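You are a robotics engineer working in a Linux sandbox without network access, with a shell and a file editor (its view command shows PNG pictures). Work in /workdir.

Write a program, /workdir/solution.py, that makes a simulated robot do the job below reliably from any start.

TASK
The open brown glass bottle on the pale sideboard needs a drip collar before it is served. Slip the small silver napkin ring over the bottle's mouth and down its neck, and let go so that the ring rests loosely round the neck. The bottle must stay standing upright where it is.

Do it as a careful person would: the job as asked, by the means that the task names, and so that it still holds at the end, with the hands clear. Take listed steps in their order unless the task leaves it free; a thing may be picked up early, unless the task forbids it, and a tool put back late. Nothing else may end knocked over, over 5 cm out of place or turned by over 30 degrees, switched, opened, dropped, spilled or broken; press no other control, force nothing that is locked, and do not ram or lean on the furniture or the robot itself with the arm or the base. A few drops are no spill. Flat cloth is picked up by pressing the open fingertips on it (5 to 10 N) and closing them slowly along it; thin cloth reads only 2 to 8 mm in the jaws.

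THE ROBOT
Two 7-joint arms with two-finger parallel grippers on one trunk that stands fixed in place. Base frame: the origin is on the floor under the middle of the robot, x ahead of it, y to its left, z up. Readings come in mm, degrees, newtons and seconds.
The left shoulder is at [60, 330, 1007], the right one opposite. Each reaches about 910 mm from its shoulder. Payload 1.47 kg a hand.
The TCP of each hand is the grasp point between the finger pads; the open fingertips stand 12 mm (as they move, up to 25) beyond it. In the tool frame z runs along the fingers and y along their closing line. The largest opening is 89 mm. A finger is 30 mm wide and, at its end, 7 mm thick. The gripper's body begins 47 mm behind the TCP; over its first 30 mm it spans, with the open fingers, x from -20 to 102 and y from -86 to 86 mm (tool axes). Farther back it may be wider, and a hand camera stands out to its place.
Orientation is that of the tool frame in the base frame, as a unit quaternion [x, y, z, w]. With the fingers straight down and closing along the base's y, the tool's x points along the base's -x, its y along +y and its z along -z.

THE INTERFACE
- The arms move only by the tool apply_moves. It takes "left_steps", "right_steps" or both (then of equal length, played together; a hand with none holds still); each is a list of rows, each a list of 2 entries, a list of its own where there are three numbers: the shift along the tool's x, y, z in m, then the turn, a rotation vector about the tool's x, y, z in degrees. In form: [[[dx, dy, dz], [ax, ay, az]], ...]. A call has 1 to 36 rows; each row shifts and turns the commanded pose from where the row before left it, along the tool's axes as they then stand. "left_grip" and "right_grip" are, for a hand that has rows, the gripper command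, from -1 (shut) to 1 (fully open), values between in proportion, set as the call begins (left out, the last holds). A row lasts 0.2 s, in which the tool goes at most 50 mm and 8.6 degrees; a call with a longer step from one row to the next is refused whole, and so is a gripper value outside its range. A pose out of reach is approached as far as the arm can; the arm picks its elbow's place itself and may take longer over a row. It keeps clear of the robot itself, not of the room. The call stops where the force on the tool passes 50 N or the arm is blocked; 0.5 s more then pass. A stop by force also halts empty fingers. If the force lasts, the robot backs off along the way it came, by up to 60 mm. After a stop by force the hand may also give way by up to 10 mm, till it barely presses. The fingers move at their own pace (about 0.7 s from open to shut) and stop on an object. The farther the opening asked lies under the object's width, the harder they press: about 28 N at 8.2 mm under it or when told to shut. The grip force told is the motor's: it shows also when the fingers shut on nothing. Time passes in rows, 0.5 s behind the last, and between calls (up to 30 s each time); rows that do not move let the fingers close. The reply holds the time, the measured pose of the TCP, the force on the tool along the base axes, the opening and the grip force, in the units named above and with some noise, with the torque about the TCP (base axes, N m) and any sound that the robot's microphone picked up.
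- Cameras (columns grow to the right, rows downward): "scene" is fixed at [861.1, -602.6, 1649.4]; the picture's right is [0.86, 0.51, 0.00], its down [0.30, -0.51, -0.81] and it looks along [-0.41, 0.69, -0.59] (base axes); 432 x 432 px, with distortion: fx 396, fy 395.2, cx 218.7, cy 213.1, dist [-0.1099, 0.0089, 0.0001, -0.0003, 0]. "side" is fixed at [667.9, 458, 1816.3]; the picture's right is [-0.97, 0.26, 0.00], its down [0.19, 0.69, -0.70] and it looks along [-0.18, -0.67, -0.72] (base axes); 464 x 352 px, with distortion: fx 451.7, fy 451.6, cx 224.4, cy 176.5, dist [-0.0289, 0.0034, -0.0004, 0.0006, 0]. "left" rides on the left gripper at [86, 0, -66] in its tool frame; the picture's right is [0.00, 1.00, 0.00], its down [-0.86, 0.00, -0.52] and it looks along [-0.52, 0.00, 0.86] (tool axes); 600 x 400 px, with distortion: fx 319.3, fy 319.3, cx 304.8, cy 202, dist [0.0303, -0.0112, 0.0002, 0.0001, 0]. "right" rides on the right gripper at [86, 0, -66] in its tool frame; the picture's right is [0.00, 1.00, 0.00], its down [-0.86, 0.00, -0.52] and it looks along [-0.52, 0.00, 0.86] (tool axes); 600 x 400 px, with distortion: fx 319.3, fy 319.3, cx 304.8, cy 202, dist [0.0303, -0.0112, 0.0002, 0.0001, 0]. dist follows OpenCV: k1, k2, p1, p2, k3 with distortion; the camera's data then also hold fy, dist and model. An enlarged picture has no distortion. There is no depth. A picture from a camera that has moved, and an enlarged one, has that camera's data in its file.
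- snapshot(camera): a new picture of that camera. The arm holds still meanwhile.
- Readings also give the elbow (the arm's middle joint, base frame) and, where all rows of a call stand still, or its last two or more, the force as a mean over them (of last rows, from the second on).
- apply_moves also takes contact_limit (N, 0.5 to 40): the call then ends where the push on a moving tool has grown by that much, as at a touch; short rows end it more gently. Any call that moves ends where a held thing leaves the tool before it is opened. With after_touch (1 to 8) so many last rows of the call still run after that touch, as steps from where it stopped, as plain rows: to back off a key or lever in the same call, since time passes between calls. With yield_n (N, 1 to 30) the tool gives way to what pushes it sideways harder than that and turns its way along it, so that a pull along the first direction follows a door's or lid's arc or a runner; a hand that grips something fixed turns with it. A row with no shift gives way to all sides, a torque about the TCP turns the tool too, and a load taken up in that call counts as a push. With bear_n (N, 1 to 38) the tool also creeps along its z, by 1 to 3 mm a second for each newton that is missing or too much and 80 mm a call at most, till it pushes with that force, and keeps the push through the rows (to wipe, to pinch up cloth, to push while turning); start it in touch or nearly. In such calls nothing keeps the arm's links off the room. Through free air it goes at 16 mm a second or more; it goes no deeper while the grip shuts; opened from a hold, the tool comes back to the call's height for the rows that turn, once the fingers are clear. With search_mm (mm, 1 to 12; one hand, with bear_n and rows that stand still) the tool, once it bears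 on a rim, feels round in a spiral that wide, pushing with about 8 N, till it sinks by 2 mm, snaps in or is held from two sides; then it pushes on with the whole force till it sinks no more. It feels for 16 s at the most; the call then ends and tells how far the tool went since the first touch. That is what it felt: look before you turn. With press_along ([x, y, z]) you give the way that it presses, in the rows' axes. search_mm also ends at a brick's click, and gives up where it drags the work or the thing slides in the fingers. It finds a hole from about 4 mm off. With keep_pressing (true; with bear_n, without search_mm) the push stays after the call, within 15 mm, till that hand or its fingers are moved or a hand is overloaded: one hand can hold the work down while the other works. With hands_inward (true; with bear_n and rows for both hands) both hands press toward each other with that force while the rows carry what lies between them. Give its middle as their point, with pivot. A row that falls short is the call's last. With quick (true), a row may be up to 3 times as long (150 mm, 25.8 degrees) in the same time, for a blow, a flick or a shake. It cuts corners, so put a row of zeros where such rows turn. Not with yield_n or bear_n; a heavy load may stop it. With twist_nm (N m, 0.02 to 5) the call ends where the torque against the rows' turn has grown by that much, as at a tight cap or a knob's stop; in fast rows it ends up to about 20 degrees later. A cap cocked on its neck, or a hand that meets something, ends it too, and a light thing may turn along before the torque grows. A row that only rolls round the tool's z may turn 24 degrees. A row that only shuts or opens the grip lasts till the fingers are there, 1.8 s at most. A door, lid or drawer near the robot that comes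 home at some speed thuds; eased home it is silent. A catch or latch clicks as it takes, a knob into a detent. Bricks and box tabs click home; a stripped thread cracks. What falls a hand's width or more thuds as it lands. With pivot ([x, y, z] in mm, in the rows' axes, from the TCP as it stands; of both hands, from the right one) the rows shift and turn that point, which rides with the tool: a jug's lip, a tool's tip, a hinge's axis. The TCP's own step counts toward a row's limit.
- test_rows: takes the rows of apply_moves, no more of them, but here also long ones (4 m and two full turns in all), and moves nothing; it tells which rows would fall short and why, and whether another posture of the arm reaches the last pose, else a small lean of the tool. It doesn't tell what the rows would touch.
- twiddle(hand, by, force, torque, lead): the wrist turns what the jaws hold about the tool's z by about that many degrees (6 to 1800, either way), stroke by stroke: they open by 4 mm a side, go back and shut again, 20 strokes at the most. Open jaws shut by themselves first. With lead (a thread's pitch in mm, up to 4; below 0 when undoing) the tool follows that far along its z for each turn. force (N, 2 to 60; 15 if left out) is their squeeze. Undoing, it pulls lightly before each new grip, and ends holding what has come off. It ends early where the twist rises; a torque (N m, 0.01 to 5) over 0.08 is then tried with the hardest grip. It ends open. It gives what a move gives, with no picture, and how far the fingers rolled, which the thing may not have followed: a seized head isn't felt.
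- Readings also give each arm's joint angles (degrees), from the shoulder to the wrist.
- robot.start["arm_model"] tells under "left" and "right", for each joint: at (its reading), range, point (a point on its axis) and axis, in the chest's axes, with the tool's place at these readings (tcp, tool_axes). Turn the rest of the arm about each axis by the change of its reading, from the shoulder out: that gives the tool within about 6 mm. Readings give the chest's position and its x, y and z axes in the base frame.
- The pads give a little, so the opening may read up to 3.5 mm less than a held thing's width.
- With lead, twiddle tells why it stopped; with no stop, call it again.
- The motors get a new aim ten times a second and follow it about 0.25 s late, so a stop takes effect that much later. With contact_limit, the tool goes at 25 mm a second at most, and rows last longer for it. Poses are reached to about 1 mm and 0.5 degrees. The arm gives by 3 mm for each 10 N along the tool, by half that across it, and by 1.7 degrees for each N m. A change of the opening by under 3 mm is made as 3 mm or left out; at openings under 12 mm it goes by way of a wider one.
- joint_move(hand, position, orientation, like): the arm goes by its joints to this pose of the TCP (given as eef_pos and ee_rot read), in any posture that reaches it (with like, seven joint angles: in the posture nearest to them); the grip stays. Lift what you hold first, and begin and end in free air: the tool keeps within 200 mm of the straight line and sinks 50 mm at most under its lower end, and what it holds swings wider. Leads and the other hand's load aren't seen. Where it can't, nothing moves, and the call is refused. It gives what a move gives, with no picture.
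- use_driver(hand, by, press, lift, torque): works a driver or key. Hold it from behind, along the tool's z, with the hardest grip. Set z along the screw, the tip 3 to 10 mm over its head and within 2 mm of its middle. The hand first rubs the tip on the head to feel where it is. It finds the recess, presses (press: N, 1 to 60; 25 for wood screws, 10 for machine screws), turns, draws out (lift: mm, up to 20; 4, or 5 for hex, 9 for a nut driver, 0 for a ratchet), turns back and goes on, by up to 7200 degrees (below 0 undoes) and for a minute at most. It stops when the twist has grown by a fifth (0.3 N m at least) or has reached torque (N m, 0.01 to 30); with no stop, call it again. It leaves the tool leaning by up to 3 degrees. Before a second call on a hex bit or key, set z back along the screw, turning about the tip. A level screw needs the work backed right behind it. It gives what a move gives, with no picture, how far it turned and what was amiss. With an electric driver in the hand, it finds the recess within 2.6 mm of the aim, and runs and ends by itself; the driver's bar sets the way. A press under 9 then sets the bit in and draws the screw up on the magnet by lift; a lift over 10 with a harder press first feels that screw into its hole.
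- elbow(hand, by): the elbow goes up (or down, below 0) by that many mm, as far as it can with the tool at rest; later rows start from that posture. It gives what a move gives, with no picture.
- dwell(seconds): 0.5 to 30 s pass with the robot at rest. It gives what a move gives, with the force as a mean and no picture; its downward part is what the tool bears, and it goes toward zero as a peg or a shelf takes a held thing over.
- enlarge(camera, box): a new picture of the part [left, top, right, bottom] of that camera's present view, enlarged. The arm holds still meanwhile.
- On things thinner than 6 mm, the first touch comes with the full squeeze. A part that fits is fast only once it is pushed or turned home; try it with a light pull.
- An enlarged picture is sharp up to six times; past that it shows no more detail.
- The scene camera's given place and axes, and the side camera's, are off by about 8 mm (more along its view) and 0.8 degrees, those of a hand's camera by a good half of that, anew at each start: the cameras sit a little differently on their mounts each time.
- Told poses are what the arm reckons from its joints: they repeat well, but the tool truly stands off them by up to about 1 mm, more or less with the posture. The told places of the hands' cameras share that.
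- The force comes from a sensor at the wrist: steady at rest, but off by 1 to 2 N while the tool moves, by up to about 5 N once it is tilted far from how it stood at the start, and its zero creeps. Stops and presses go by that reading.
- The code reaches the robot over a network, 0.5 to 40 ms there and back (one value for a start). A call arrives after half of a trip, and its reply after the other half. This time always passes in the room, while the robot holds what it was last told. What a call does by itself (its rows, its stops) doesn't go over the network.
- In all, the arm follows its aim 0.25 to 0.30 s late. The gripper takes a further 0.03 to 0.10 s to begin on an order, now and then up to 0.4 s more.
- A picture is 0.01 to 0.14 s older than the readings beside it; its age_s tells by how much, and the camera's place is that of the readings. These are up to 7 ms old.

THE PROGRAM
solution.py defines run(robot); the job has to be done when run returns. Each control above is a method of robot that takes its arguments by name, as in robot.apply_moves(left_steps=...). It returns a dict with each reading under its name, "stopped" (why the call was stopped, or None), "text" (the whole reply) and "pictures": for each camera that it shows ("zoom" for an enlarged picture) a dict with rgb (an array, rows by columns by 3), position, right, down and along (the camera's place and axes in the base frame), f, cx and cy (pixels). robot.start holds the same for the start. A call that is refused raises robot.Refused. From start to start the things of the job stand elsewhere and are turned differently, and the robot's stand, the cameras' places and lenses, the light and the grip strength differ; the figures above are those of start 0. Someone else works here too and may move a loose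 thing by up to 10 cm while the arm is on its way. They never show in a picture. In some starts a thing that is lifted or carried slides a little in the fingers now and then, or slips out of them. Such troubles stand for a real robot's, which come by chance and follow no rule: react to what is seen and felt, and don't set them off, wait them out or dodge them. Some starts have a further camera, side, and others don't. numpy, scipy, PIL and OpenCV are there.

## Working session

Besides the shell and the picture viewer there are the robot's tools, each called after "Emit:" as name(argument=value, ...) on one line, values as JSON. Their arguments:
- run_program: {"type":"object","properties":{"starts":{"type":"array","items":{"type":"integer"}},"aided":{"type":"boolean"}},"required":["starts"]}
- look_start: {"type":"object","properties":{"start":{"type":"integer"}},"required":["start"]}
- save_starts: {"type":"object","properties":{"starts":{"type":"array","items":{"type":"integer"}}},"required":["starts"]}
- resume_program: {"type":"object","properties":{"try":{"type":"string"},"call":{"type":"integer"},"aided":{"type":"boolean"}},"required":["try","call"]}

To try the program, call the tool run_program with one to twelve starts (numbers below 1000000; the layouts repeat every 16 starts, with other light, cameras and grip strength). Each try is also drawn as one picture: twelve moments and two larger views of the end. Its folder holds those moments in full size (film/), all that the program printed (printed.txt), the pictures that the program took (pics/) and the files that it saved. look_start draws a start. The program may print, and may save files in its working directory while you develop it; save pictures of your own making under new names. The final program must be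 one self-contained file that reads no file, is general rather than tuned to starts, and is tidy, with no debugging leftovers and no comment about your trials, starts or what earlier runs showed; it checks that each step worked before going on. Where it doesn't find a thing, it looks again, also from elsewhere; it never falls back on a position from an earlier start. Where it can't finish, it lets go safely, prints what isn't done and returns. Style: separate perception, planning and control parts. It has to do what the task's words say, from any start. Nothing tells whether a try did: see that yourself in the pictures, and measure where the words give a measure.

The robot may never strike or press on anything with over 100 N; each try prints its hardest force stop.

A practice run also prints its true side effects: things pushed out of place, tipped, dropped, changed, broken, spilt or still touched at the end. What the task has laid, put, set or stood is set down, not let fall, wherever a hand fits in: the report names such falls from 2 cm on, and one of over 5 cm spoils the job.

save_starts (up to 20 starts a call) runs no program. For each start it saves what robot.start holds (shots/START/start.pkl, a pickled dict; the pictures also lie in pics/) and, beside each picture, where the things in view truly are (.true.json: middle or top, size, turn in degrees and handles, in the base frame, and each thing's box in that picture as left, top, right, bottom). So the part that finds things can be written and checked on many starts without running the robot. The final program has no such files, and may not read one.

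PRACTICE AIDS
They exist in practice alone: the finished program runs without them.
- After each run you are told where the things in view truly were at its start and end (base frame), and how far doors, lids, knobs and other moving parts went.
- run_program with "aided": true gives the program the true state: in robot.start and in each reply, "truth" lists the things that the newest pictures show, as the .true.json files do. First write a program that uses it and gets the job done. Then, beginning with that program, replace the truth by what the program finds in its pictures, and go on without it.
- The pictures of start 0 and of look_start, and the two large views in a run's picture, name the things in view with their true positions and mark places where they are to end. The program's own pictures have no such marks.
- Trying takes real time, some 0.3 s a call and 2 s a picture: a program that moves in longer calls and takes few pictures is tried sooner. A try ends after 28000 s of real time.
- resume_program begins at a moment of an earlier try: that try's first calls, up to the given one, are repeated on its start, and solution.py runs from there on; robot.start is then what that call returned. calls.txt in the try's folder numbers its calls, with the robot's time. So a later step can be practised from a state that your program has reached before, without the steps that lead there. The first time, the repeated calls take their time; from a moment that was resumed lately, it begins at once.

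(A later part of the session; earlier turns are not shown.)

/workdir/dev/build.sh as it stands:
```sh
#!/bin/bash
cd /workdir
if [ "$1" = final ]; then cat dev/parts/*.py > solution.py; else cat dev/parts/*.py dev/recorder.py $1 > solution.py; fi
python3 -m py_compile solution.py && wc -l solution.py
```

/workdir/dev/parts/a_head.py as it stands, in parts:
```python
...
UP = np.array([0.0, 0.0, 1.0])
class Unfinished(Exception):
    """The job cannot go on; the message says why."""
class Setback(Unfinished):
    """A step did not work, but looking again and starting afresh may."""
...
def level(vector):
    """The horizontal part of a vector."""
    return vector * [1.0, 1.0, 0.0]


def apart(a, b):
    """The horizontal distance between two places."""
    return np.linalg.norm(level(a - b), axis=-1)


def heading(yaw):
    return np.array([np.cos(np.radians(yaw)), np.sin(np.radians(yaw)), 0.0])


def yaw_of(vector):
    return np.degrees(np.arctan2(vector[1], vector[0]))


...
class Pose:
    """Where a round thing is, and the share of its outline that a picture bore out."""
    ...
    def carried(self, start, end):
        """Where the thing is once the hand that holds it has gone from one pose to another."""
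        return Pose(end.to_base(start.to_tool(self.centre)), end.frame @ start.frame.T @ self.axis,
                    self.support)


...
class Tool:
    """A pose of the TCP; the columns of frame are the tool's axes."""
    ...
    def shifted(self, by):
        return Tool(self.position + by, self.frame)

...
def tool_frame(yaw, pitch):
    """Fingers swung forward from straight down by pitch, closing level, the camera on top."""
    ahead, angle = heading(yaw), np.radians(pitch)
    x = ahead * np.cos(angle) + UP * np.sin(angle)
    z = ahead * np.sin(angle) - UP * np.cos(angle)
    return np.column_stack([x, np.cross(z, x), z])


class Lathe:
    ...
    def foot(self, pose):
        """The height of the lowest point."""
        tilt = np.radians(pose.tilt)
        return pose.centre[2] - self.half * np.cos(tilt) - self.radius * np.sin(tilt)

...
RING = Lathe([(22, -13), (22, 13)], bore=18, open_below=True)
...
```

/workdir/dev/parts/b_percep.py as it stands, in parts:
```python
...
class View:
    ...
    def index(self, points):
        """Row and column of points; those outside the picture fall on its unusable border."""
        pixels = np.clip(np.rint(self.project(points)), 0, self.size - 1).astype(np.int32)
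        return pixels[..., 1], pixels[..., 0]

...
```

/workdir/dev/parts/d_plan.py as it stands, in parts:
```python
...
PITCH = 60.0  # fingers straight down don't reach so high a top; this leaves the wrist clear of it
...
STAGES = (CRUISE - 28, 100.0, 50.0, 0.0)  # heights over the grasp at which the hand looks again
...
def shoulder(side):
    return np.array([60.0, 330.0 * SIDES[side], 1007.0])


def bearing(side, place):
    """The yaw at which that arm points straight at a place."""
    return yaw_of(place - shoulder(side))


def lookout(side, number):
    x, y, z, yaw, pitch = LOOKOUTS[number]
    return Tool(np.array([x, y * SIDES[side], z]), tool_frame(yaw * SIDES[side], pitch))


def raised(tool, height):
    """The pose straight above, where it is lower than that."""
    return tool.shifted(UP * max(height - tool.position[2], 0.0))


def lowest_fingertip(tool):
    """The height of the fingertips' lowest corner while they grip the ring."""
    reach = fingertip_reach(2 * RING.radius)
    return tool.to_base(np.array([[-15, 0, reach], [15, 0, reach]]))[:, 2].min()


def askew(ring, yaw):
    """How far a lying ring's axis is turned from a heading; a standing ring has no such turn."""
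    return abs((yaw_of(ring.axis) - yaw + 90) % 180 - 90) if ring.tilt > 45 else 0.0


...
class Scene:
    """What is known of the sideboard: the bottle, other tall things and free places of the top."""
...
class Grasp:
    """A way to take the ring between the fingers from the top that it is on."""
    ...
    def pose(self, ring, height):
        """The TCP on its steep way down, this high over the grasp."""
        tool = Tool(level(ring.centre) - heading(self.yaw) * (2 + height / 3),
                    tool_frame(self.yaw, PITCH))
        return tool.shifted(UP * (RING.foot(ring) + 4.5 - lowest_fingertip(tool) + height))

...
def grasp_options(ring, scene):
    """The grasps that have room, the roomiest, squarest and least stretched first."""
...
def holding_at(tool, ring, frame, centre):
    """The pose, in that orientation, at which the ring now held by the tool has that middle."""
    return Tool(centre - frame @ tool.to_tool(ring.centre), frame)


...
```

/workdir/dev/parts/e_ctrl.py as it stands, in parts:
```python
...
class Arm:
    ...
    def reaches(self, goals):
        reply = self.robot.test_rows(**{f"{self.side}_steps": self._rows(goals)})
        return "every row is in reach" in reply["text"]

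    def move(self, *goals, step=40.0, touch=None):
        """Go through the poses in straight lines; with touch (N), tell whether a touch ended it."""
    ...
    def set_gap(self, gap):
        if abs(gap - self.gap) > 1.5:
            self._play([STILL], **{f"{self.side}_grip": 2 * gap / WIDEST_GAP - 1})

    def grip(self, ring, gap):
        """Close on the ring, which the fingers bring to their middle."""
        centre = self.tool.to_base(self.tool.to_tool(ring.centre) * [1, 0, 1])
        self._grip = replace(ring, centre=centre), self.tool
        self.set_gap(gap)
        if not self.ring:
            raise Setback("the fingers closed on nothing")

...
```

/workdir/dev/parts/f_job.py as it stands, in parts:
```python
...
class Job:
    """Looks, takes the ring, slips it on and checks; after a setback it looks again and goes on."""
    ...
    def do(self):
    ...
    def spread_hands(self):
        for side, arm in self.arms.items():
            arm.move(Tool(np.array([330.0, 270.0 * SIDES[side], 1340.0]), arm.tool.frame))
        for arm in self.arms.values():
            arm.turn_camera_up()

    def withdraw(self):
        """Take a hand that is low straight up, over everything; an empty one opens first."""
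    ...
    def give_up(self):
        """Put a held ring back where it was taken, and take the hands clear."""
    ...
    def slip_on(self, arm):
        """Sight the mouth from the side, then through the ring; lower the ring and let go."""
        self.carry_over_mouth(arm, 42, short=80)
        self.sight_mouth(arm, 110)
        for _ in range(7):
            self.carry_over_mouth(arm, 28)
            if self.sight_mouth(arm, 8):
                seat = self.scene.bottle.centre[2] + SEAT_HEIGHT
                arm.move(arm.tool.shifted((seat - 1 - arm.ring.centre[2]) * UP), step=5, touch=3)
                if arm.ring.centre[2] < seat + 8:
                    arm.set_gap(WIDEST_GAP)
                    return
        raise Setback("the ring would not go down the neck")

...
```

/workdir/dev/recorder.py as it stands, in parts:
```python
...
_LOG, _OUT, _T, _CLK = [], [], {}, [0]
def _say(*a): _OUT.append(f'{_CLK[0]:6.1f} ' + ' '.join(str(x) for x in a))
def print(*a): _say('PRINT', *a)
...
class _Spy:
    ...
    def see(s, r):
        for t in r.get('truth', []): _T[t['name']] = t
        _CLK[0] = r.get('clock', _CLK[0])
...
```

View /workdir/runs/010_start40/film.png

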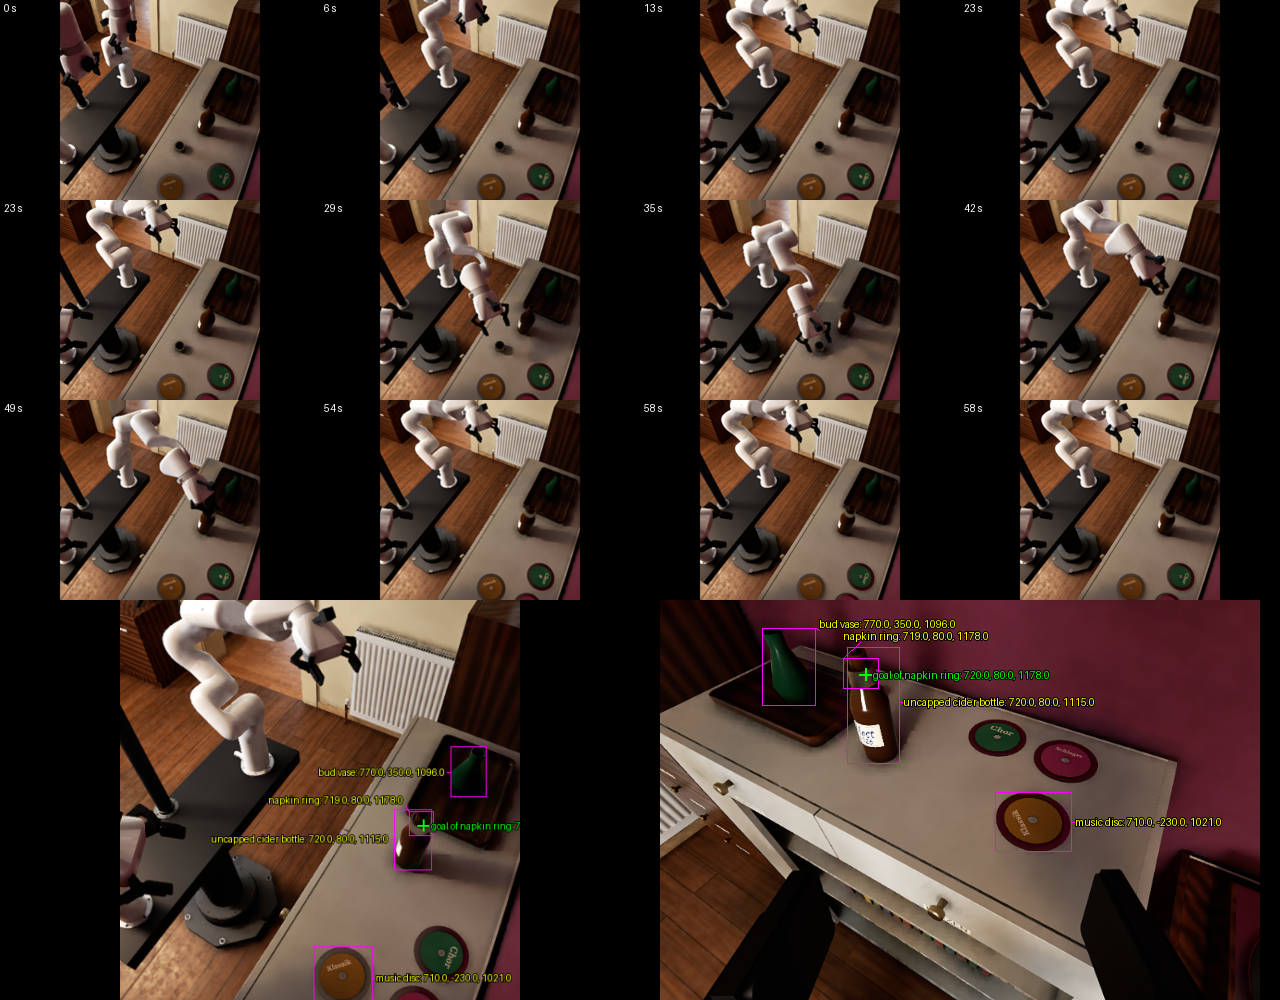

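```bash
cd /workdir; cat > dev/harness.py <<'E'

# ---- practice harness: puts the ring in awkward places (with truth), then lets the job run
def _truth(spy):
    for c in ('scene', 'left', 'right'): spy._r.start and spy.see(spy._r.snapshot(camera=c))
    t, b = _T['napkin ring'], _T['uncapped cider bottle']
    lying = 45 < t['tilt'] % 180 < 135
    return Pose(np.array(t['centre'], float), heading(t['yaw'] + 90) if lying else UP), Pose(np.array(b['centre'], float), UP)
def _park(job):
    job.withdraw()
    for a in job.arms.values(): a.move(lookout(a.side, 0)); a.set_gap(89)
def _take(job, spy, side):
    ring, bottle = _truth(spy); arm = job.arms[side]
    if ring.centre[2] > 1100: g = Grasp(side, bearing(side, ring.centre), 89); up = 80
    else:
        g = next(g for g in grasp_options(ring, job.scene) if g.side == side and askew(ring, g.yaw) < 12 and arm.reaches([g.pose(ring, STAGES[0]), g.pose(ring, 0)])); up = STAGES[0]
    arm.move(g.pose(ring, up)); arm.set_gap(g.opening); arm.move(g.pose(ring, 0), step=20)
    ring, _ = _truth(spy)
    if apart(ring.centre, g.pose(ring, 0).position) > 6 or apart(arm.tool.position, ring.centre) > 10: raise Setback('moved')
    arm.grip(ring, 38); arm.move(raised(arm.tool, job.scene.cruise_height), step=25); return arm
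def _release(job, arm, frame, place, extra=0.7):
    goal = holding_at(arm.tool, arm.ring, frame, place); there = arm.ring.carried(arm.tool, goal)
    goal = goal.shifted(UP * (place[2] + extra - min(RING.foot(there), lowest_fingertip(goal))))
    hover = Tool(goal.position + 45 * UP, tool_frame(goal.yaw, PITCH))
    arm.move(raised(hover, job.scene.cruise_height), hover, goal.shifted(20 * UP), goal, step=25); arm.set_gap(56); _park(job)
def _arrange(job, spy, off, axis, side, yaw):
    for _ in range(5):
        try:
            _park(job); ring, bottle = _truth(spy); foot = bottle.centre - 95 * UP
            place = foot + [*off, 0][:3]
            if axis == 'lying' and ring.tilt < 45:
                arm = _take(job, spy, 'right'); spot = np.array([560, -230, 1020.])
                _release(job, arm, tool_frame(yaw_of(spot - shoulder('right')), -12), spot, 2); continue
            arm = _take(job, spy, side); _release(job, arm, tool_frame(yaw, PITCH), place); return
        except Setback as e: _say('arrange setback', e)
    raise Unfinished('cannot arrange')
def run(robot):
    spy = _Spy(robot); res = []
    try:
        job = Job(spy); job.spread_hands(); job.spread_hands = lambda: None
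        ring, bottle = _truth(spy); home = level(ring.centre) + 1020 * UP; b0 = bottle.centre
        for sc in SCENARIOS:
            job.scene = Scene(bottle, np.zeros((0, 3)), home[None])
            _say('#### arrange', sc); _arrange(job, spy, *sc)
            ring, bottle = _truth(spy); _say('#### START', sc, ring.centre - bottle.centre, 'tilt', ring.tilt, 'axis', yaw_of(ring.axis)); t0, n0 = _CLK[0], len(_OUT)
            job.scene, job.home, job.hindered = None, home, []
            try: job.do(); how = 'done'
            except (Unfinished, spy.Refused) as e: job.give_up(); how = f'GAVE UP {e}'
            ring, bottle = _truth(spy)
            res.append(f'{sc}: {how} {ring.centre - bottle.centre} b{np.linalg.norm(bottle.centre - b0):.0f} {_CLK[0] - t0:.0f}s sb{sum("PRINT" in l for l in _OUT[n0:])}'); _say('#### END', res[-1])
    except Exception: _say(_tb.format_exc()); res.append('EXC')
    finally:
        _pickle.dump(_LOG, open('log.pkl', 'wb')); open('out.txt', 'w').write('\n'.join(_OUT) + '\n')
        _bi.print('\n'.join(res))
E
cat > dev/sc.sh <<'E'
#!/bin/bash
cd /workdir; (cat dev/harness.py; echo "SCENARIOS = $1") > /tmp/h.py; dev/build.sh /tmp/h.py
E
chmod +x dev/sc.sh
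dev/sc.sh "[((-60,-140),'lying','right',20), ((-60,-140),'lying','right',65), ((-60,-140),'lying','right',100), ((-62,-10),'up','right',10), ((0,-68),'up','right',60), ((70,-50),'up','right',45)]"
```

```text
1147 solution.py
```

Emit:
run_program(starts=[0,3], aided=true)

```text
start 0: the program ran to its end; ended at 38 s after 41 calls; force stops 0; side effects: napkin ring tipped; napkin ring on the floor; napkin ring was dropped, not set down; picture: runs/011_start0/film.png
truly, at the start (base frame, mm): napkin ring middle [710.0, -160.0, 1033.0], turned -90.0 degrees; uncapped cider bottle middle [770.0, -20.0, 1115.0], turned -90.0 degrees
truly, at the end (base frame, mm): napkin ring middle [280.0, 471.0, 20.0], turned 171.0 degrees; uncapped cider bottle middle [770.0, -20.0, 1115.0], turned -90.0 degrees
truly, parts that move: white sideboard candle drawer slides from 0 (shut) to 296 (open) mm: 0 at the start, 0 to 0 on the way, 0 at the end
EXC

start 3: the program ran to its end; ended at 30 s after 37 calls; force stops 0; side effects: napkin ring tipped; picture: runs/011_start3/film.png
truly, at the start (base frame, mm): napkin ring middle [660.0, -10.0, 1033.0], turned -90.0 degrees; uncapped cider bottle middle [720.0, 130.0, 1115.0], turned -90.0 degrees
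truly, at the end (base frame, mm): napkin ring middle [707.0, -26.0, 1040.0], turned -129.0 degrees; uncapped cider bottle middle [720.0, 130.0, 1115.0], turned -90.0 degrees; music disc middle [710.0, -180.0, 1021.0], turned 47.0 degrees; bud vase middle [770.0, 400.0, 1096.0], turned -90.0 degrees
truly, parts that move: white sideboard candle drawer slides from 0 (shut) to 296 (open) mm: 0 at the start, 0 to 0 on the way, 0 at the end; white sideboard napkin drawer slides from 0 (shut) to 296 (open) mm: 0 at the start, 0 to 0 on the way, 0 at the end
EXC
```

```bash
cd /workdir; for s in 0 3; do cut -c1-160 runs/011_start$s/out.txt | tail -n +5 | grep -v "^    \|File"; done
```

```text
   7.6 #### arrange ((-60, -140), 'lying', 'right', 20)
   7.6 >> withdraw
  10.4   move 5 l [ 420  270 1321] gap 88.7 0.0 F [5.5, 2.6, 2.1]
  13.1   move 6 r [ 419 -270 1320] gap 88.7 0.0 F [-0.3, 0.3, 0.2]
  13.1   test every row is in reach
  15.6   move 8 r [ 637 -178 1270] gap 88.7 0.0 F [-0.4, 0.3, 0.2]
  18.8   move 9 r [ 707 -161 1049] gap 88.7 0.0 F [0.0, 0.4, 0.0]
  20.1   move 10 r [ 707 -161 1049] gap 41.9 18.8 F [0.1, 0.3, 0.2]
  22.7   move 11 r [ 707 -160 1268] gap 41.9 18.2 F [-0.2, 0.3, 0.1]
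  28.2   move 12 r [ 573 -227 1056] gap 41.9 18.1 F [0.3, 0.1, -0.2]
  29.2   move 13 r [ 573 -227 1056] gap 56.1 0.0 F [0.0, -0.1, 0.2]
  29.2 >> withdraw
  31.9   move 14 r [ 573 -226 1268] gap 56.1 0.0 F [-0.5, 0.5, 0.1]
  32.9   move 15 l [ 420  270 1320] gap 88.7 0.1 F [5.3, 2.5, 2.1]
  34.6   move 16 r [ 420 -271 1319] gap 56.1 0.1 F [0.0, 0.2, 0.3]
  35.8   move 17 r [ 420 -271 1319] gap 88.7 0.1 F [-0.2, 0.3, 0.1]
  35.8 >> withdraw
  36.7   move 18 l [ 420  270 1320] gap 88.7 0.2 F [5.5, 2.6, 2.1]
  37.6   move 19 r [ 420 -269 1320] gap 88.7 0.0 F [-0.2, 0.3, 0.2]
  37.6   test right hand would fall short: row 1, 2 (row 1: the arm would meet the robot's body; short by 501.0 mm and 18.0 
  37.6   test right hand would fall short: row 1, 2 (row 1: the arm would meet the robot's body; short by 315.0 mm and 14.0 
  37.6   test right hand would fall short: row 1, 2 (row 1: the arm would meet the robot's body; short by 501.0 mm and 18.0 
  37.6   test right hand would fall short: row 1, 2 (row 1: the arm would meet the robot's body; short by 315.0 mm and 14.0 
  37.6 Traceback (most recent call last):
StopIteration

   7.8 #### arrange ((-60, -140), 'lying', 'right', 20)
   7.8 >> withdraw
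  10.7   move 5 l [ 420  269 1319] gap 88.8 0.0 F [-0.4, -1.6, -0.4]
  13.4   move 6 r [ 420 -270 1320] gap 88.8 0.1 F [-0.3, 0.0, 0.4]
  13.4   test every row is in reach
  16.1   move 8 r [ 594  -45 1269] gap 88.8 0.0 F [-0.2, -0.1, -0.1]
  19.2   move 9 r [ 658  -11 1050] gap 88.8 0.0 F [-0.1, 0.1, 0.3]
  20.6   move 10 r [ 658  -11 1050] gap 40.3 16.4 F [-0.2, 0.0, 0.2]
  22.1   STOP call 11 stopped in row 5 (right hand): the held thing left the tool; the commanded pose is now the measured 
  22.1   move 11 r [ 658  -11 1159] gap 38.1 0.1 F [-0.3, 0.0, -0.1]
  22.1 arrange setback the ring slipped out of the fingers
  22.1 >> withdraw
  23.3   move 12 r [ 658  -11 1159] gap 56.0 0.1 F [0.0, 0.2, 0.2]
  25.0   move 13 r [ 658  -11 1268] gap 56.0 0.0 F [-0.2, 0.3, 0.2]
  26.0   move 14 l [ 420  270 1321] gap 88.8 0.0 F [-0.2, -1.7, -0.4]
  28.6   move 15 r [ 419 -270 1322] gap 56.0 0.1 F [-0.2, 0.4, 0.3]
  29.5   move 16 r [ 419 -269 1322] gap 88.8 0.1 F [-0.2, 0.3, 0.2]
  29.5   test right hand would fall short: row 1 (row 1: the arm is stretched; short by 6.0 mm and 1.0 degrees; another post
  29.5   test right hand would fall short: row 1 (row 1: the arm is stretched; short by 6.0 mm and 1.0 degrees; another post
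  29.5   test right hand would fall short: row 1, 2 (row 1: the arm is stretched; short by 36.0 mm and 7.0 degrees; another 
  29.5 Traceback (most recent call last):
StopIteration
```

```bash
cd /workdir; python3 - <<'E'
s=open('dev/harness.py').read()
s=s.replace("spot = np.array([560, -230, 1020.])","spot = foot + [-85, -190, 0]")
s=s.replace("        except Setback as e: _say('arrange setback', e)\n","        except Setback as e: _say('arrange setback', e)\n        except StopIteration: _trial(job, spy, 'natural')\n")
s=s.replace("for _ in range(5):","for _ in range(7):")
a=s.index("def run(robot):")
s=s[:a]+'''_RES = []
def _trial(job, spy, sc):
    ring, bottle = _truth(spy); b0 = bottle.centre; t0, n0 = _CLK[0], len(_OUT)
    at = f'{(ring.centre - b0)[:2].round()} {"L%.0f" % yaw_of(ring.axis) if ring.tilt > 45 else "S"}'; _say('#### START', sc, at)
    job.scene, job.hindered = None, []
    try: job.do(); how = 'done'
    except (Unfinished, spy.Refused) as e: job.give_up(); how = f'GAVE UP {e}'
    ring, bottle = _truth(spy)
    _RES.append(f'{at}: {how} {(ring.centre - bottle.centre).round()} b{np.linalg.norm(bottle.centre - b0):.0f} {_CLK[0] - t0:.0f}s sb{sum("PRINT" in l for l in _OUT[n0:])}'); _say('#### END', _RES[-1])
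    job.scene = Scene(bottle, np.zeros((0, 3)), job.home[None])
def run(robot):
    spy = _Spy(robot)
    try:
        job = Job(spy); job.spread_hands(); job.spread_hands = lambda: None
        ring, bottle = _truth(spy); job.home = level(ring.centre) + 1020 * UP
        job.scene = Scene(bottle, np.zeros((0, 3)), job.home[None])
        for sc in SCENARIOS:
            _say('#### arrange', sc); _arrange(job, spy, *sc); _trial(job, spy, sc)
    except Exception: _say(_tb.format_exc()); _RES.append('EXC')
    finally:
        _pickle.dump(_LOG, open('log.pkl', 'wb')); open('out.txt', 'w').write('\\n'.join(_OUT) + '\\n')
        _bi.print('\\n'.join(_RES))
'''
open('dev/harness.py','w').write(s)
E
dev/sc.sh "[((-60,-140),'lying','right',20), ((-60,-140),'lying','right',65), ((-60,-140),'lying','right',100), ((-62,-10),'up','right',10), ((0,-68),'up','right',60), ((70,-50),'up','right',45)]"
```

```text
1152 solution.py
```

Emit:
run_program(starts=[0,3], aided=true)

```text
start 0: the program ran to its end; ended at 586 s after 483 calls; force stops 0; side effects: napkin ring tipped; napkin ring on the floor; napkin ring was dropped, not set down; picture: runs/012_start0/film.png
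truly, at the start (base frame, mm): napkin ring middle [710.0, -160.0, 1033.0], turned -90.0 degrees; uncapped cider bottle middle [770.0, -20.0, 1115.0], turned -90.0 degrees
truly, at the end (base frame, mm): napkin ring middle [434.0, -292.0, 20.0], turned -9.0 degrees; uncapped cider bottle middle [770.0, -20.0, 1115.0], turned -90.0 degrees
truly, parts that move: white sideboard candle drawer slides from 0 (shut) to 296 (open) mm: 0 at the start, 0 to 0 on the way, 0 at the end
[-250. -291.] L-71: GAVE UP the ring is not to be seen on the sideboard [ -336.  -272. -1095.] b0 70s sb0
[-336. -272.] L81: GAVE UP the ring is not to be seen on the sideboard [ -336.  -272. -1095.] b0 67s sb0
[-336. -272.] L81: GAVE UP the ring is not to be seen on the sideboard [ -336.  -272. -1095.] b0 66s sb0
[-336. -272.] L81: GAVE UP the ring is not to be seen on the sideboard [ -336.  -272. -1095.] b0 66s sb0
[-336. -272.] L81: GAVE UP the ring is not to be seen on the sideboard [ -336.  -272. -1095.] b0 69s sb0
[-336. -272.] L81: GAVE UP the ring is not to be seen on the sideboard [ -336.  -272. -1095.] b0 68s sb0
EXC

start 3: the program ran to its end; ended at 583 s after 518 calls; force stops 0; side effects: napkin ring tipped; napkin ring on the floor; napkin ring was dropped, not set down; picture: runs/012_start3/film.png
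truly, at the start (base frame, mm): napkin ring middle [660.0, -10.0, 1033.0], turned -90.0 degrees; uncapped cider bottle middle [720.0, 130.0, 1115.0], turned -90.0 degrees
truly, at the end (base frame, mm): napkin ring middle [521.0, -358.0, 20.0], turned 69.0 degrees; uncapped cider bottle middle [720.0, 130.0, 1115.0], turned -90.0 degrees
truly, parts that move: white sideboard candle drawer slides from 0 (shut) to 296 (open) mm: 0 at the start, 0 to 0 on the way, 0 at the end; white sideboard napkin drawer slides from 0 (shut) to 296 (open) mm: 0 at the start, 0 to 0 on the way, 0 at the end
[-216. -317.] L-64: GAVE UP the ring is not to be seen on the sideboard [ -199.  -488. -1095.] b0 69s sb0
[-199. -488.] L159: GAVE UP the ring is not to be seen on the sideboard [ -199.  -488. -1095.] b0 66s sb0
[-199. -488.] L159: GAVE UP the ring is not to be seen on the sideboard [ -199.  -488. -1095.] b0 66s sb0
[-199. -488.] L159: GAVE UP the ring is not to be seen on the sideboard [ -199.  -488. -1095.] b0 67s sb0
[-199. -488.] L159: GAVE UP the ring is not to be seen on the sideboard [ -199.  -488. -1095.] b0 67s sb0
[-199. -488.] L159: GAVE UP the ring is not to be seen on the sideboard [ -199.  -488. -1095.] b0 64s sb0
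EXC
```

```bash
cd /workdir; for s in 0 3; do cut -c1-140 runs/012_start$s/out.txt | sed -n '5,60p' | sed '/#### START/q' | grep -v test; done; ls runs/012_start3/pics | head -40 | grep png | tr '\n' ' '; grep -n "laid\|turned" runs/005_start7/out.txt | head
```

```text
   7.5 #### arrange ((-60, -140), 'lying', 'right', 20)
   7.5 >> withdraw
  10.2   move 5 l [ 420  270 1321] gap 88.7 0.1 F [5.4, 2.6, 2.1]
  13.0   move 6 r [ 419 -270 1320] gap 88.7 0.1 F [0.0, 0.4, 0.3]
  15.3   move 8 r [ 637 -180 1268] gap 88.7 0.1 F [-0.1, -0.1, -0.2]
  18.4   move 9 r [ 708 -160 1050] gap 88.7 0.1 F [0.0, 0.2, 0.1]
  19.8   move 10 r [ 708 -160 1050] gap 41.9 19.1 F [0.1, 0.2, 0.0]
  22.4   move 11 r [ 708 -161 1268] gap 41.9 18.8 F [-0.1, 0.2, -0.2]
  26.6   move 12 r [ 699 -207 1078] gap 41.9 18.2 F [-0.1, -0.1, -1.1]
  26.6 arrange setback the right arm fell short of its aim
  26.6 >> withdraw
  29.0   move 13 r [ 699 -207 1269] gap 41.9 18.2 F [0.1, -0.1, -0.1]
  29.9   move 14 l [ 421  270 1320] gap 88.7 0.0 F [5.6, 2.6, 2.0]
  32.3   move 15 r [ 421 -271 1321] gap 41.9 18.2 F [0.1, 0.1, -0.4]
  33.4   move 16 r [ 420 -271 1321] gap 88.3 0.0 F [0.0, 0.3, 0.1]
  33.4 #### START natural [-250. -291.] L-71
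   7.8 #### arrange ((-60, -140), 'lying', 'right', 20)
   7.8 >> withdraw
  10.6   move 5 l [ 420  269 1320] gap 88.8 0.0 F [-0.2, -1.7, -0.5]
  13.4   move 6 r [ 419 -270 1321] gap 88.8 0.1 F [-0.4, 0.0, 0.1]
  16.2   move 8 r [ 594  -46 1268] gap 88.8 0.0 F [-0.3, 0.1, 0.0]
  19.3   move 9 r [ 658  -11 1049] gap 88.8 0.1 F [-0.1, 0.0, 0.2]
  20.7   move 10 r [ 658  -12 1049] gap 41.7 18.0 F [-0.2, 0.2, 0.3]
  23.3   move 11 r [ 658  -11 1267] gap 41.7 18.2 F [-0.1, 0.0, -0.2]
  27.6   move 12 r [ 648  -53 1079] gap 41.7 18.6 F [0.1, -0.1, 0.2]
  27.6 arrange setback the right arm fell short of its aim
  27.6 >> withdraw
  30.1   move 13 r [ 647  -54 1268] gap 40.3 15.8 F [-0.3, -0.1, 0.0]
  31.1   move 14 l [ 420  270 1320] gap 88.8 0.1 F [-0.1, -1.7, -0.4]
  33.4   move 15 r [ 420 -270 1320] gap 40.3 15.8 F [0.0, 0.4, -0.2]
  34.6   move 16 r [ 421 -270 1319] gap 88.8 0.1 F [-0.2, 0.4, 0.3]
  34.6 #### START natural [-216. -317.] L-64
000_left.png 000_right.png 000_scene.png 000_side.png 006_scene.png 007_left.png 008_right.png 012_scene.png 013_left.png 014_right.png 015_scene.png 016_left.png 017_right.png 022_scene.png 023_left.png 024_right.png 034_scene.png 035_left.png 036_right.png 037_scene.png 1:laid 16.2 gap 88.8 0.1 ring [570.0, -229.0, 1040.0] 90 -80.0 rel [15.  2. 85.]
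2:turned 26.1 gap 88.8 0.0 ring [560.0, -231.0, 1040.0] 90 -79.0 rel [-1.  1. 91.]
7:laid 38.9 gap 0.0 20.8 ring [592.0, -224.0, 1040.0] 90 -79.0 rel [-58.  -1.  71.]
8:turned 50.6 gap 88.8 0.1 ring [561.0, -230.0, 1040.0] 90 -49.0 rel [ 0.  0. 91.]
13:laid 63.1 gap 0.0 22.6 ring [587.0, -208.0, 1040.0] 90 -54.0 rel [-59. -10.  71.]
14:turned 75.3 gap 88.8 0.1 ring [561.0, -230.0, 1040.0] 90 -19.0 rel [ 0. -0. 91.]
19:laid 88.6 gap 0.0 22.8 ring [571.0, -198.0, 1040.0] 90 -16.0 rel [-64. -18.  63.]
20:turned 101.2 gap 88.8 0.0 ring [560.0, -230.0, 1040.0] 90 11.0 rel [ 0.  0. 91.]
25:laid 115.0 gap 0.0 22.6 ring [554.0, -197.0, 1040.0] 90 13.0 rel [-68. -20.  56.]
26:turned 128.2 gap 88.8 0.0 ring [560.0, -231.0, 1040.0] 90 56.0 rel [ 1. -0. 90.]
```

```bash
cd /workdir; python3 - <<'E'
s=open('dev/harness.py').read()
a=s.index("def _park(job):"); b=s.index("_RES = []")
s=s[:a]+'''def _park(job):
    job.withdraw()
    if job.holder: raise Unfinished('harness still holds')
    for a in job.arms.values(): a.move(lookout(a.side, 0)); a.set_gap(89)
def _take(job, spy, side, pitch=PITCH):
    ring, bottle = _truth(spy); arm = job.arms[side]
    if ring.centre[2] > 1100:
        yaw = bearing(side, ring.centre); low = Tool(ring.centre + UP * (16 if pitch < 70 else 4) - 2 * heading(yaw), tool_frame(yaw, pitch)); high = low.shifted(80 * UP); op = 89
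    else:
        g = next(g for g in grasp_options(ring, job.scene) if g.side == side and askew(ring, g.yaw) < 12 and arm.reaches([g.pose(ring, STAGES[0]), g.pose(ring, 0)]))
        high, low, op = g.pose(ring, STAGES[0]), g.pose(ring, 0), g.opening
    arm.move(high); arm.set_gap(op); arm.move(low, step=20)
    job.taken_at = arm.tool; arm.grip(ring, 38); arm.move(raised(arm.tool, job.scene.cruise_height), step=15); return arm
def _release(job, arm, frame, place, extra=0.7):
    goal = holding_at(arm.tool, arm.ring, frame, place); there = arm.ring.carried(arm.tool, goal)
    goal = goal.shifted(UP * (place[2] + extra - min(RING.foot(there), lowest_fingertip(goal))))
    hover = Tool(goal.position + 45 * UP, tool_frame(goal.yaw, PITCH if abs(frame[2, 2]) < 0.7 else 30))
    way = [raised(hover, job.scene.cruise_height), hover, goal.shifted(20 * UP), goal]
    if not arm.reaches(way):
        job.give_up(); raise StopIteration
    arm.move(*way, step=25); arm.set_gap(56); arm.move(arm.tool.shifted(25 * UP), step=10); _park(job)
def _arrange(job, spy, off, axis, side, yaw):
    for _ in range(5):
        try:
            _park(job); ring, bottle = _truth(spy); foot = bottle.centre - 95 * UP
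            if ring.centre[2] < 900: raise Unfinished('ring on floor')
            if ring.centre[2] < 1100: _trial(job, spy, 'natural'); continue
            place = foot + [*off, 0][:3]
            if axis == 'lying':
                _release(job, _take(job, spy, side, 85), tool_frame(yaw, 12), place, 2)
            else:
                if axis == 'lying2':
                    spot = foot + [-85, -190, 0]
                    _release(job, _take(job, spy, 'right', 85), tool_frame(bearing(side, spot), 12), spot, 2)
                _release(job, _take(job, spy, side), tool_frame(yaw, PITCH), place)
            return True
        except Setback as e: _say('arrange setback', e)
        except StopIteration: _RES.append('skip'); return False
'''+s[b:]
s=s.replace("_arrange(job, spy, *sc); _trial(job, spy, sc)","_arrange(job, spy, *sc) and _trial(job, spy, sc)")
open('dev/harness.py','w').write(s)
E
dev/sc.sh "[((-70,-160),'lying','right',20), ((-70,-160),'lying','right',65), ((-70,-160),'lying','right',105), ((-62,-10),'up','right',10), ((0,-68),'up','right',60), ((70,-50),'up','right',45)]"
```

```text
1161 solution.py
```

Emit:
run_program(starts=[0,9], aided=true)

```text
start 0: the program did not end by itself; ended at 10092 s after 6940 calls; force stops 0; side effects: napkin ring tipped; picture: runs/013_start0/film.png
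truly, at the start (base frame, mm): napkin ring middle [710.0, -160.0, 1033.0], turned -90.0 degrees; uncapped cider bottle middle [770.0, -20.0, 1115.0], turned -90.0 degrees
truly, at the end (base frame, mm): napkin ring middle [708.0, -177.0, 1040.0], turned -70.0 degrees; uncapped cider bottle middle [770.0, -20.0, 1115.0], turned -90.0 degrees
truly, parts that move: white sideboard candle drawer slides from 0 (shut) to 296 (open) mm: 0 at the start, 0 to 0 on the way, 0 at the end; white sideboard napkin drawer slides from 0 (shut) to 296 (open) mm: 0 at the start, 0 to 0 on the way, 0 at the end

start 9: the program ran to its end; ended at 436 s after 385 calls; force stops 0; side effects: napkin ring tipped; picture: runs/013_start9/film.png
truly, at the start (base frame, mm): napkin ring middle [610.0, -110.0, 1033.0], turned -90.0 degrees; uncapped cider bottle middle [670.0, 30.0, 1115.0], turned -90.0 degrees
truly, at the end (base frame, mm): napkin ring middle [740.0, -20.0, 1033.0], turned -48.0 degrees; uncapped cider bottle middle [670.0, 32.0, 1115.0], turned -91.0 degrees; music disc middle [660.0, -280.0, 1021.0], turned 47.0 degrees; bud vase middle [720.0, 300.0, 1096.0], turned -90.0 degrees; serving tray middle [720.0, 300.0, 1032.0], turned -90.0 degrees; white sideboard napkin drawer middle [637.0, 275.0, 934.0], slid to 0.0 (shut 0.0, open 296.0); white sideboard candle drawer middle [637.0, -215.0, 934.0], slid to 0.0 (shut 0.0, open 296.0)
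truly, parts that move: white sideboard napkin drawer slides from 0 (shut) to 296 (open) mm: 0 at the start, 0 to 0 on the way, 0 at the end; white sideboard candle drawer slides from 0 (shut) to 296 (open) mm: 0 at the start, 0 to 0 on the way, 0 at the end
[ -60. -140.] S: done [-1. -1. 64.] b0 40s sb0
skip
[ -66. -150.] L65: done [-1.  0. 63.] b0 133s sb3
skip
[-62. -11.] S: done [ 0.  0. 63.] b0 42s sb0
[  1. -68.] S: done [ 1. -1. 63.] b0 45s sb0
[ 70. -52.] S: GAVE UP no hand can get at the ring where it is [ 70. -52. -82.] b0 2s sb0
```

```bash
cd /workdir; ls runs/013_start0 runs/013_start9; du -sh runs/013*; df -h . | tail -1; wc -l runs/013_start0/calls.txt; sed -n '60,135p' runs/013_start0/calls.txt | cut -c1-150
```

```text
runs/013_start0:
calls.txt
film
film.png
pics
printed.txt
solution.py

runs/013_start9:
calls.txt
film
film.png
log.pkl
out.txt
pics
printed.txt
solution.py
1.3G	runs/013_start0
128M	runs/013_start9
/dev/vda        252G  4.6G   77G   6% /
6940 runs/013_start0/calls.txt
60 63.0 s apply_moves
61 64.6 s apply_moves
62 65.9 s apply_moves
63 67.9 s apply_moves
64 67.9 s test_rows
65 72.4 s apply_moves
66 73.3 s apply_moves
67 74.7 s apply_moves
68 77.0 s apply_moves
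69 78.0 s apply_moves
70 80.4 s apply_moves
71 81.6 s apply_moves
72 81.6 s snapshot
73 81.6 s snapshot
74 81.6 s snapshot
75 82.5 s apply_moves
76 83.5 s apply_moves
77 83.5 s snapshot
78 83.6 s snapshot
79 86.9 s enlarge
80 93.6 s enlarge
81 93.9 s snapshot
82 94.1 s test_rows
83 96.0 s apply_moves
84 96.0 s snapshot
85 96.2 s enlarge
86 97.4 s apply_moves
87 99.3 s apply_moves
88 99.3 s snapshot
89 99.4 s snapshot
90 102.7 s enlarge
91 109.4 s enlarge
92 109.7 s snapshot
93 109.8 s test_rows
94 111.8 s apply_moves
95 111.8 s snapshot
96 111.9 s enlarge
97 113.1 s apply_moves
98 115.1 s apply_moves
99 115.1 s snapshot
100 115.1 s snapshot
101 118.3 s enlarge
102 124.8 s enlarge
103 125.0 s snapshot
104 125.1 s test_rows
105 127.1 s apply_moves
106 127.1 s snapshot
107 127.2 s enlarge
108 129.6 s apply_moves
109 129.6 s enlarge
110 132.6 s apply_moves
111 132.6 s enlarge
112 135.0 s apply_moves
113 135.9 s apply_moves
114 138.2 s apply_moves
115 138.2 s snapshot
116 138.3 s snapshot
117 141.6 s enlarge
118 148.3 s enlarge
119 148.5 s snapshot
120 148.6 s test_rows
121 150.6 s apply_moves
122 150.6 s snapshot
123 150.7 s enlarge
124 151.9 s apply_moves
125 153.8 s apply_moves
126 153.8 s snapshot
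127 153.9 s snapshot
128 157.1 s enlarge
129 163.7 s enlarge
130 163.9 s snapshot
131 164.1 s test_rows
132 166.0 s apply_moves
133 166.0 s snapshot
134 166.2 s enlarge
135 168.6 s apply_moves
```

```bash
cd /workdir; awk '/START .*65\)/,/#### END/' runs/013_start9/out.txt | cut -c1-135 | grep -v "survey_bottle\|seated_ring\|track_bottle\|1320\]\|1321\]\|1319\]"; tail -22 runs/013_start9/out.txt | cut -c1-170
```

```text
 106.0 #### START ((-70, -160), 'lying', 'right', 65) [ -66. -150.] L65
 106.0 >> advance
 107.9 survey_ring [ 602.7 -125.2 1037.7] tilt 90 sup 0.45 err [-1.3 -5.2 -2.3] truetilt 90 | [ 445.1  221.6 1040.8] tilt 90 sup 0.41 e
 107.9 track_ring pic20 [ 598.1 -125.8 1041.7] tilt 90 sup 0.71 err [-5.9 -5.8  1.7] truetilt 90
 107.9 >> choose_grasp
 107.9   test every row is in reach
 107.9     Grasp(side='right', yaw=np.float64(60.77730430079163), opening=89.0)
 120.1   move 81 r [ 560 -191 1270] gap 88.5 0.1 F [0.3, -0.5, -0.8]
 120.1 track_ring pic23 [ 604.7 -120.9 1039.6] tilt 90 sup 0.71 err [ 0.7 -0.9 -0.4] truetilt 90
 122.6   move 84 r [ 587 -152 1146] gap 88.5 0.1 F [-0.1, -0.8, -0.9]
 122.6 track_ring pic24 None 0.42
 122.6 PRINT Looking again: the ring is no longer where it was.
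 122.6 >> withdraw
 124.5   move 86 r [ 588 -152 1266] gap 88.5 0.1 F [-0.3, -0.4, -1.1]
 124.5 >> advance
 127.6 survey_ring [ 603.6 -125.9 1036.9] tilt 90 sup 0.50 err [-0.4 -5.9 -3.1] truetilt 90 | [ 440.7  226.8 1037.4] tilt 90 sup 0.40 e
 127.6 track_ring pic28 [ 598.  -125.2 1042. ] tilt 90 sup 0.74 err [-6.  -5.2  2. ] truetilt 90
 127.6 >> choose_grasp
 127.6   test every row is in reach
 127.6     Grasp(side='right', yaw=np.float64(60.840344720673784), opening=89.0)
 138.8   move 95 r [ 562 -191 1269] gap 88.5 0.1 F [-0.1, -0.5, -0.8]
 138.8 track_ring pic31 [ 604.9 -120.8 1040.2] tilt 90 sup 0.63 err [ 0.9 -0.8  0.2] truetilt 90
 141.3   move 98 r [ 587 -152 1146] gap 88.5 0.0 F [-0.1, -0.5, -0.5]
 141.3 track_ring pic32 None 0.41
 141.3 PRINT Looking again: the ring is no longer where it was.
 141.3 >> withdraw
 143.3   move 100 r [ 588 -152 1267] gap 88.5 0.0 F [0.2, -0.5, -0.8]
 143.3 >> advance
 146.4 survey_ring [ 603.1 -125.2 1037. ] tilt 90 sup 0.51 err [-0.9 -5.2 -3. ] truetilt 90 | [ 429.3  231.  1035.3] tilt 90 sup 0.42 e
 146.4 track_ring pic36 [ 598.1 -125.4 1041.8] tilt 90 sup 0.72 err [-5.9 -5.4  1.8] truetilt 90
 146.4 >> choose_grasp
 146.4   test every row is in reach
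 146.4     Grasp(side='right', yaw=np.float64(60.817024576649985), opening=89.0)
 157.4   move 109 r [ 561 -191 1268] gap 88.5 0.1 F [0.0, -0.8, -1.1]
 157.4 track_ring pic39 None 0.41
 157.4 PRINT Looking again: the ring is no longer where it was.
 157.4 >> withdraw
 157.4 >> advance
 161.2 survey_ring [ 603.5 -125.1 1036.7] tilt 90 sup 0.50 err [-0.5 -5.1 -3.3] truetilt 90 | [ 430.   230.9 1035.2] tilt 90 sup 0.43 e
 161.2 track_ring pic43 [ 598.6 -126.2 1041.1] tilt 90 sup 0.71 err [-5.4 -6.2  1.1] truetilt 90
 161.2 >> choose_grasp
 161.2   test every row is in reach
 161.2     Grasp(side='right', yaw=np.float64(60.725695561849435), opening=89.0)
 173.2   move 120 r [ 562 -192 1267] gap 88.5 0.0 F [-0.1, -0.7, -0.7]
 173.2 track_ring pic46 [ 604.8 -120.9 1039.6] tilt 90 sup 0.50 err [ 0.8 -0.9 -0.4] truetilt 90
 175.7   move 123 r [ 587 -152 1146] gap 88.5 0.0 F [0.1, -0.6, -0.6]
 175.7 track_ring pic47 [ 604.6 -120.7 1040.6] tilt 90 sup 0.50 err [ 0.6 -0.7  0.6] truetilt 90
 178.7   move 125 r [ 596 -137 1098] gap 88.5 0.0 F [0.4, -0.6, -0.2]
 178.7 track_ring pic48 [ 604.5 -120.5 1040.5] tilt 90 sup 0.43 err [ 0.5 -0.5  0.5] truetilt 90
 181.7   move 127 r [ 603 -122 1047] gap 88.5 0.0 F [-0.2, -0.7, -0.9]
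 181.7 track_ring pic49 [ 605.8 -121.1 1039.7] tilt 90 sup 0.45 err [ 1.8 -1.1 -0.3] truetilt 90
 183.8   move 129 r [ 604 -122 1047] gap 40.8 17.0 F [-0.2, -0.8, -0.7]
 185.1   move 130 r [ 603 -122 1088] gap 40.8 16.4 F [0.1, -0.4, -0.9]
 185.1 >> put_down
 185.1   test every row is in reach
 188.8   move 132 r [ 615 -108 1068] gap 40.8 16.4 F [0.0, 0.0, -0.1]
 191.0   STOP call 133 stopped in row 8 (right hand): the force on the tool changed by as much as was asked; the commanded 
 191.0   move 133 r [ 614 -109 1050] gap 40.8 16.5 F [0.2, 0.3, 0.5]
 191.9   move 134 r [ 614 -109 1050] gap 56.0 0.1 F [0.1, 0.2, 0.1]
 191.9 >> withdraw
 194.5   move 135 r [ 614 -108 1265] gap 56.0 0.1 F [0.1, -0.2, -0.6]
 194.5 >> advance
 198.7 survey_ring [ 609.4 -114.3 1028.6] tilt 0 sup 0.60 err [ 0.4 -5.3 -4.4] truetilt 180 | [ 440.5  225.9 1038.3] tilt 90 sup 0.43 e
 198.7 track_ring pic53 [ 604.  -115.8 1033. ] tilt 0 sup 0.73 err [-5.  -6.8 -0. ] truetilt 180
 198.7 >> choose_grasp
 198.7   test every row is in reach
 198.7     Grasp(side='left', yaw=np.float64(-39.33483088105692), opening=89.0)
 210.6   move 145 l [ 546  -68 1270] gap 88.8 0.0 F [-0.3, 0.4, 0.3]
 210.6 track_ring pic56 [ 607.5 -111.2 1030.7] tilt 0 sup 0.73 err [-1.5 -2.2 -2.3] truetilt 180
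 213.1   move 148 l [ 580  -89 1146] gap 88.8 0.1 F [-0.1, 0.3, 0.3]
 213.1 track_ring pic57 [ 608.3 -109.3 1031.4] tilt 0 sup 0.74 err [-0.7 -0.3 -1.6] truetilt 180
 216.1   move 150 l [ 593  -97 1098] gap 88.8 0.1 F [-0.2, 0.2, 0.5]
 216.1 track_ring pic58 [ 608.5 -108.7 1031.1] tilt 0 sup 0.73 err [-0.5  0.3 -1.9] truetilt 180
 219.2   move 152 l [ 608 -107 1048] gap 88.8 0.1 F [-0.3, 0.3, 0.3]
 219.2 track_ring pic59 [ 608.9 -108.1 1031.8] tilt 0 sup 0.81 err [-0.1  0.9 -1.2] truetilt 180
 221.0   move 154 l [ 607 -107 1048] gap 43.5 16.9 F [-0.2, 0.4, 0.6]
 222.4   move 155 l [ 607 -107 1088] gap 43.5 16.0 F [0.1, 0.4, 0.2]
 222.4   test every row is in reach
 222.4 >> slip_on
 226.1   move 157 l [ 598   66 1265] gap 43.5 16.5 F [-0.1, 0.0, 0.1]
 226.1 held_ring pic60 [ 598.9   64.7 1249.2] tilt 1 sup 0.81 err [-0.1  0.7 -0.8] truetilt 180
 228.2   move 159 l [ 668   29 1249] gap 43.5 17.5 F [0.0, 0.2, 0.0]
 228.2 held_ring pic61 [ 669.6   28.1 1233.6] tilt 1 sup 0.82 err [-0.4  1.1 -1.4] truetilt 180
 229.5   move 161 l [ 668   32 1254] gap 43.5 16.9 F [0.0, 0.2, 0.0]
 229.5 held_ring pic62 [ 668.8   31.  1238.5] tilt 1 sup 0.85 err [-0.2  1.  -1.5] truetilt 179
 233.0   move 163 l [ 668   32 1194] gap 43.5 16.3 F [1.5, -0.1, 1.1]
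 234.2   move 164 l [ 667   32 1194] gap 88.8 0.0 F [-0.1, 0.6, 0.4]
 234.2 >> withdraw
 235.7   move 165 l [ 667   32 1269] gap 88.8 0.0 F [-0.1, 0.1, 0.6]
 235.7 >> advance
 239.2 #### END [ -66. -150.] L65: done [-1.  0. 63.] b0 133s sb3
 426.5   move 297 r [ 420 -270 1320] gap 88.8 0.1 F [0.3, -0.5, -0.4]
 426.5 survey_bottle [ 675.4   28.4 1112.4] tilt 0 sup 0.62 err [ 5.4 -3.6 -2.6] truetilt 0 | [ 729.    89.6 1077.4] tilt 0 sup 0.47 err [ 59.   57.6 -37.6] truetilt 0 | 
 426.5 track_bottle pic103 [ 671.2   23.5 1112.4] tilt 0 sup 0.58 err [ 1.2 -8.5 -2.6] truetilt 0
 426.5 seated_ring pic103 None 0.08
 426.5 survey_ring [ 744.3  -19.7 1032.5] tilt 0 sup 0.61 err [ 4.3  0.3 -0.5] truetilt 180 | [ 441.4  227.2 1038.3] tilt 90 sup 0.43 err [-298.6  247.2    5.3] truetilt 
 426.5 track_ring pic104 [ 742.5  -21.6 1033.9] tilt 0 sup 0.84 err [ 2.5 -1.6  0.9] truetilt 180
 426.5 >> choose_grasp
 426.5   test right hand would fall short: row 1, 2, 3 (row 1: the arm is stretched; short by 90.0 mm and 18.0 degrees; no c
 426.5   test right hand would fall short: row 1, 2, 3 (row 1: the arm is stretched; short by 116.0 mm and 25.0 degrees; no 
 426.5   test right hand would fall short: row 1, 2, 3 (row 1: the arm is stretched; short by 28.0 mm and 4.0 degrees; no cl
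 426.5   test right hand would fall short: row 1, 2, 3 (row 1: the arm is stretched; short by 116.0 mm and 25.0 degrees; no 
 426.5   test right hand would fall short: row 1, 2, 3 (row 1: the arm is stretched; short by 61.0 mm and 11.0 degrees; no c
 426.5   test right hand would fall short: row 1, 2, 3 (row 1: the arm is stretched; short by 116.0 mm and 25.0 degrees; no 
 426.5   test right hand would fall short: row 1, 2, 3 (row 1: the arm is stretched; short by 28.0 mm and 4.0 degrees; no cl
 426.5   test right hand would fall short: row 1, 2, 3 (row 1: the arm is stretched; short by 90.0 mm and 18.0 degrees; no c
 426.5   test right hand would fall short: row 1, 2, 3 (row 1: the arm is stretched; short by 61.0 mm and 11.0 degrees; no c
 426.5   test right hand would fall short: row 1, 2, 3 (row 1: the arm is stretched; short by 90.0 mm and 18.0 degrees; no c
 426.5   test right hand would fall short: row 1, 2, 3 (row 1: the arm is stretched; short by 61.0 mm and 11.0 degrees; no c
 426.5 >> give_up
 426.5 >> withdraw
 426.5 >> withdraw
 426.5 #### END [ 70. -52.] S: GAVE UP no hand can get at the ring where it is [ 70. -52. -82.] b0 2s sb0
```

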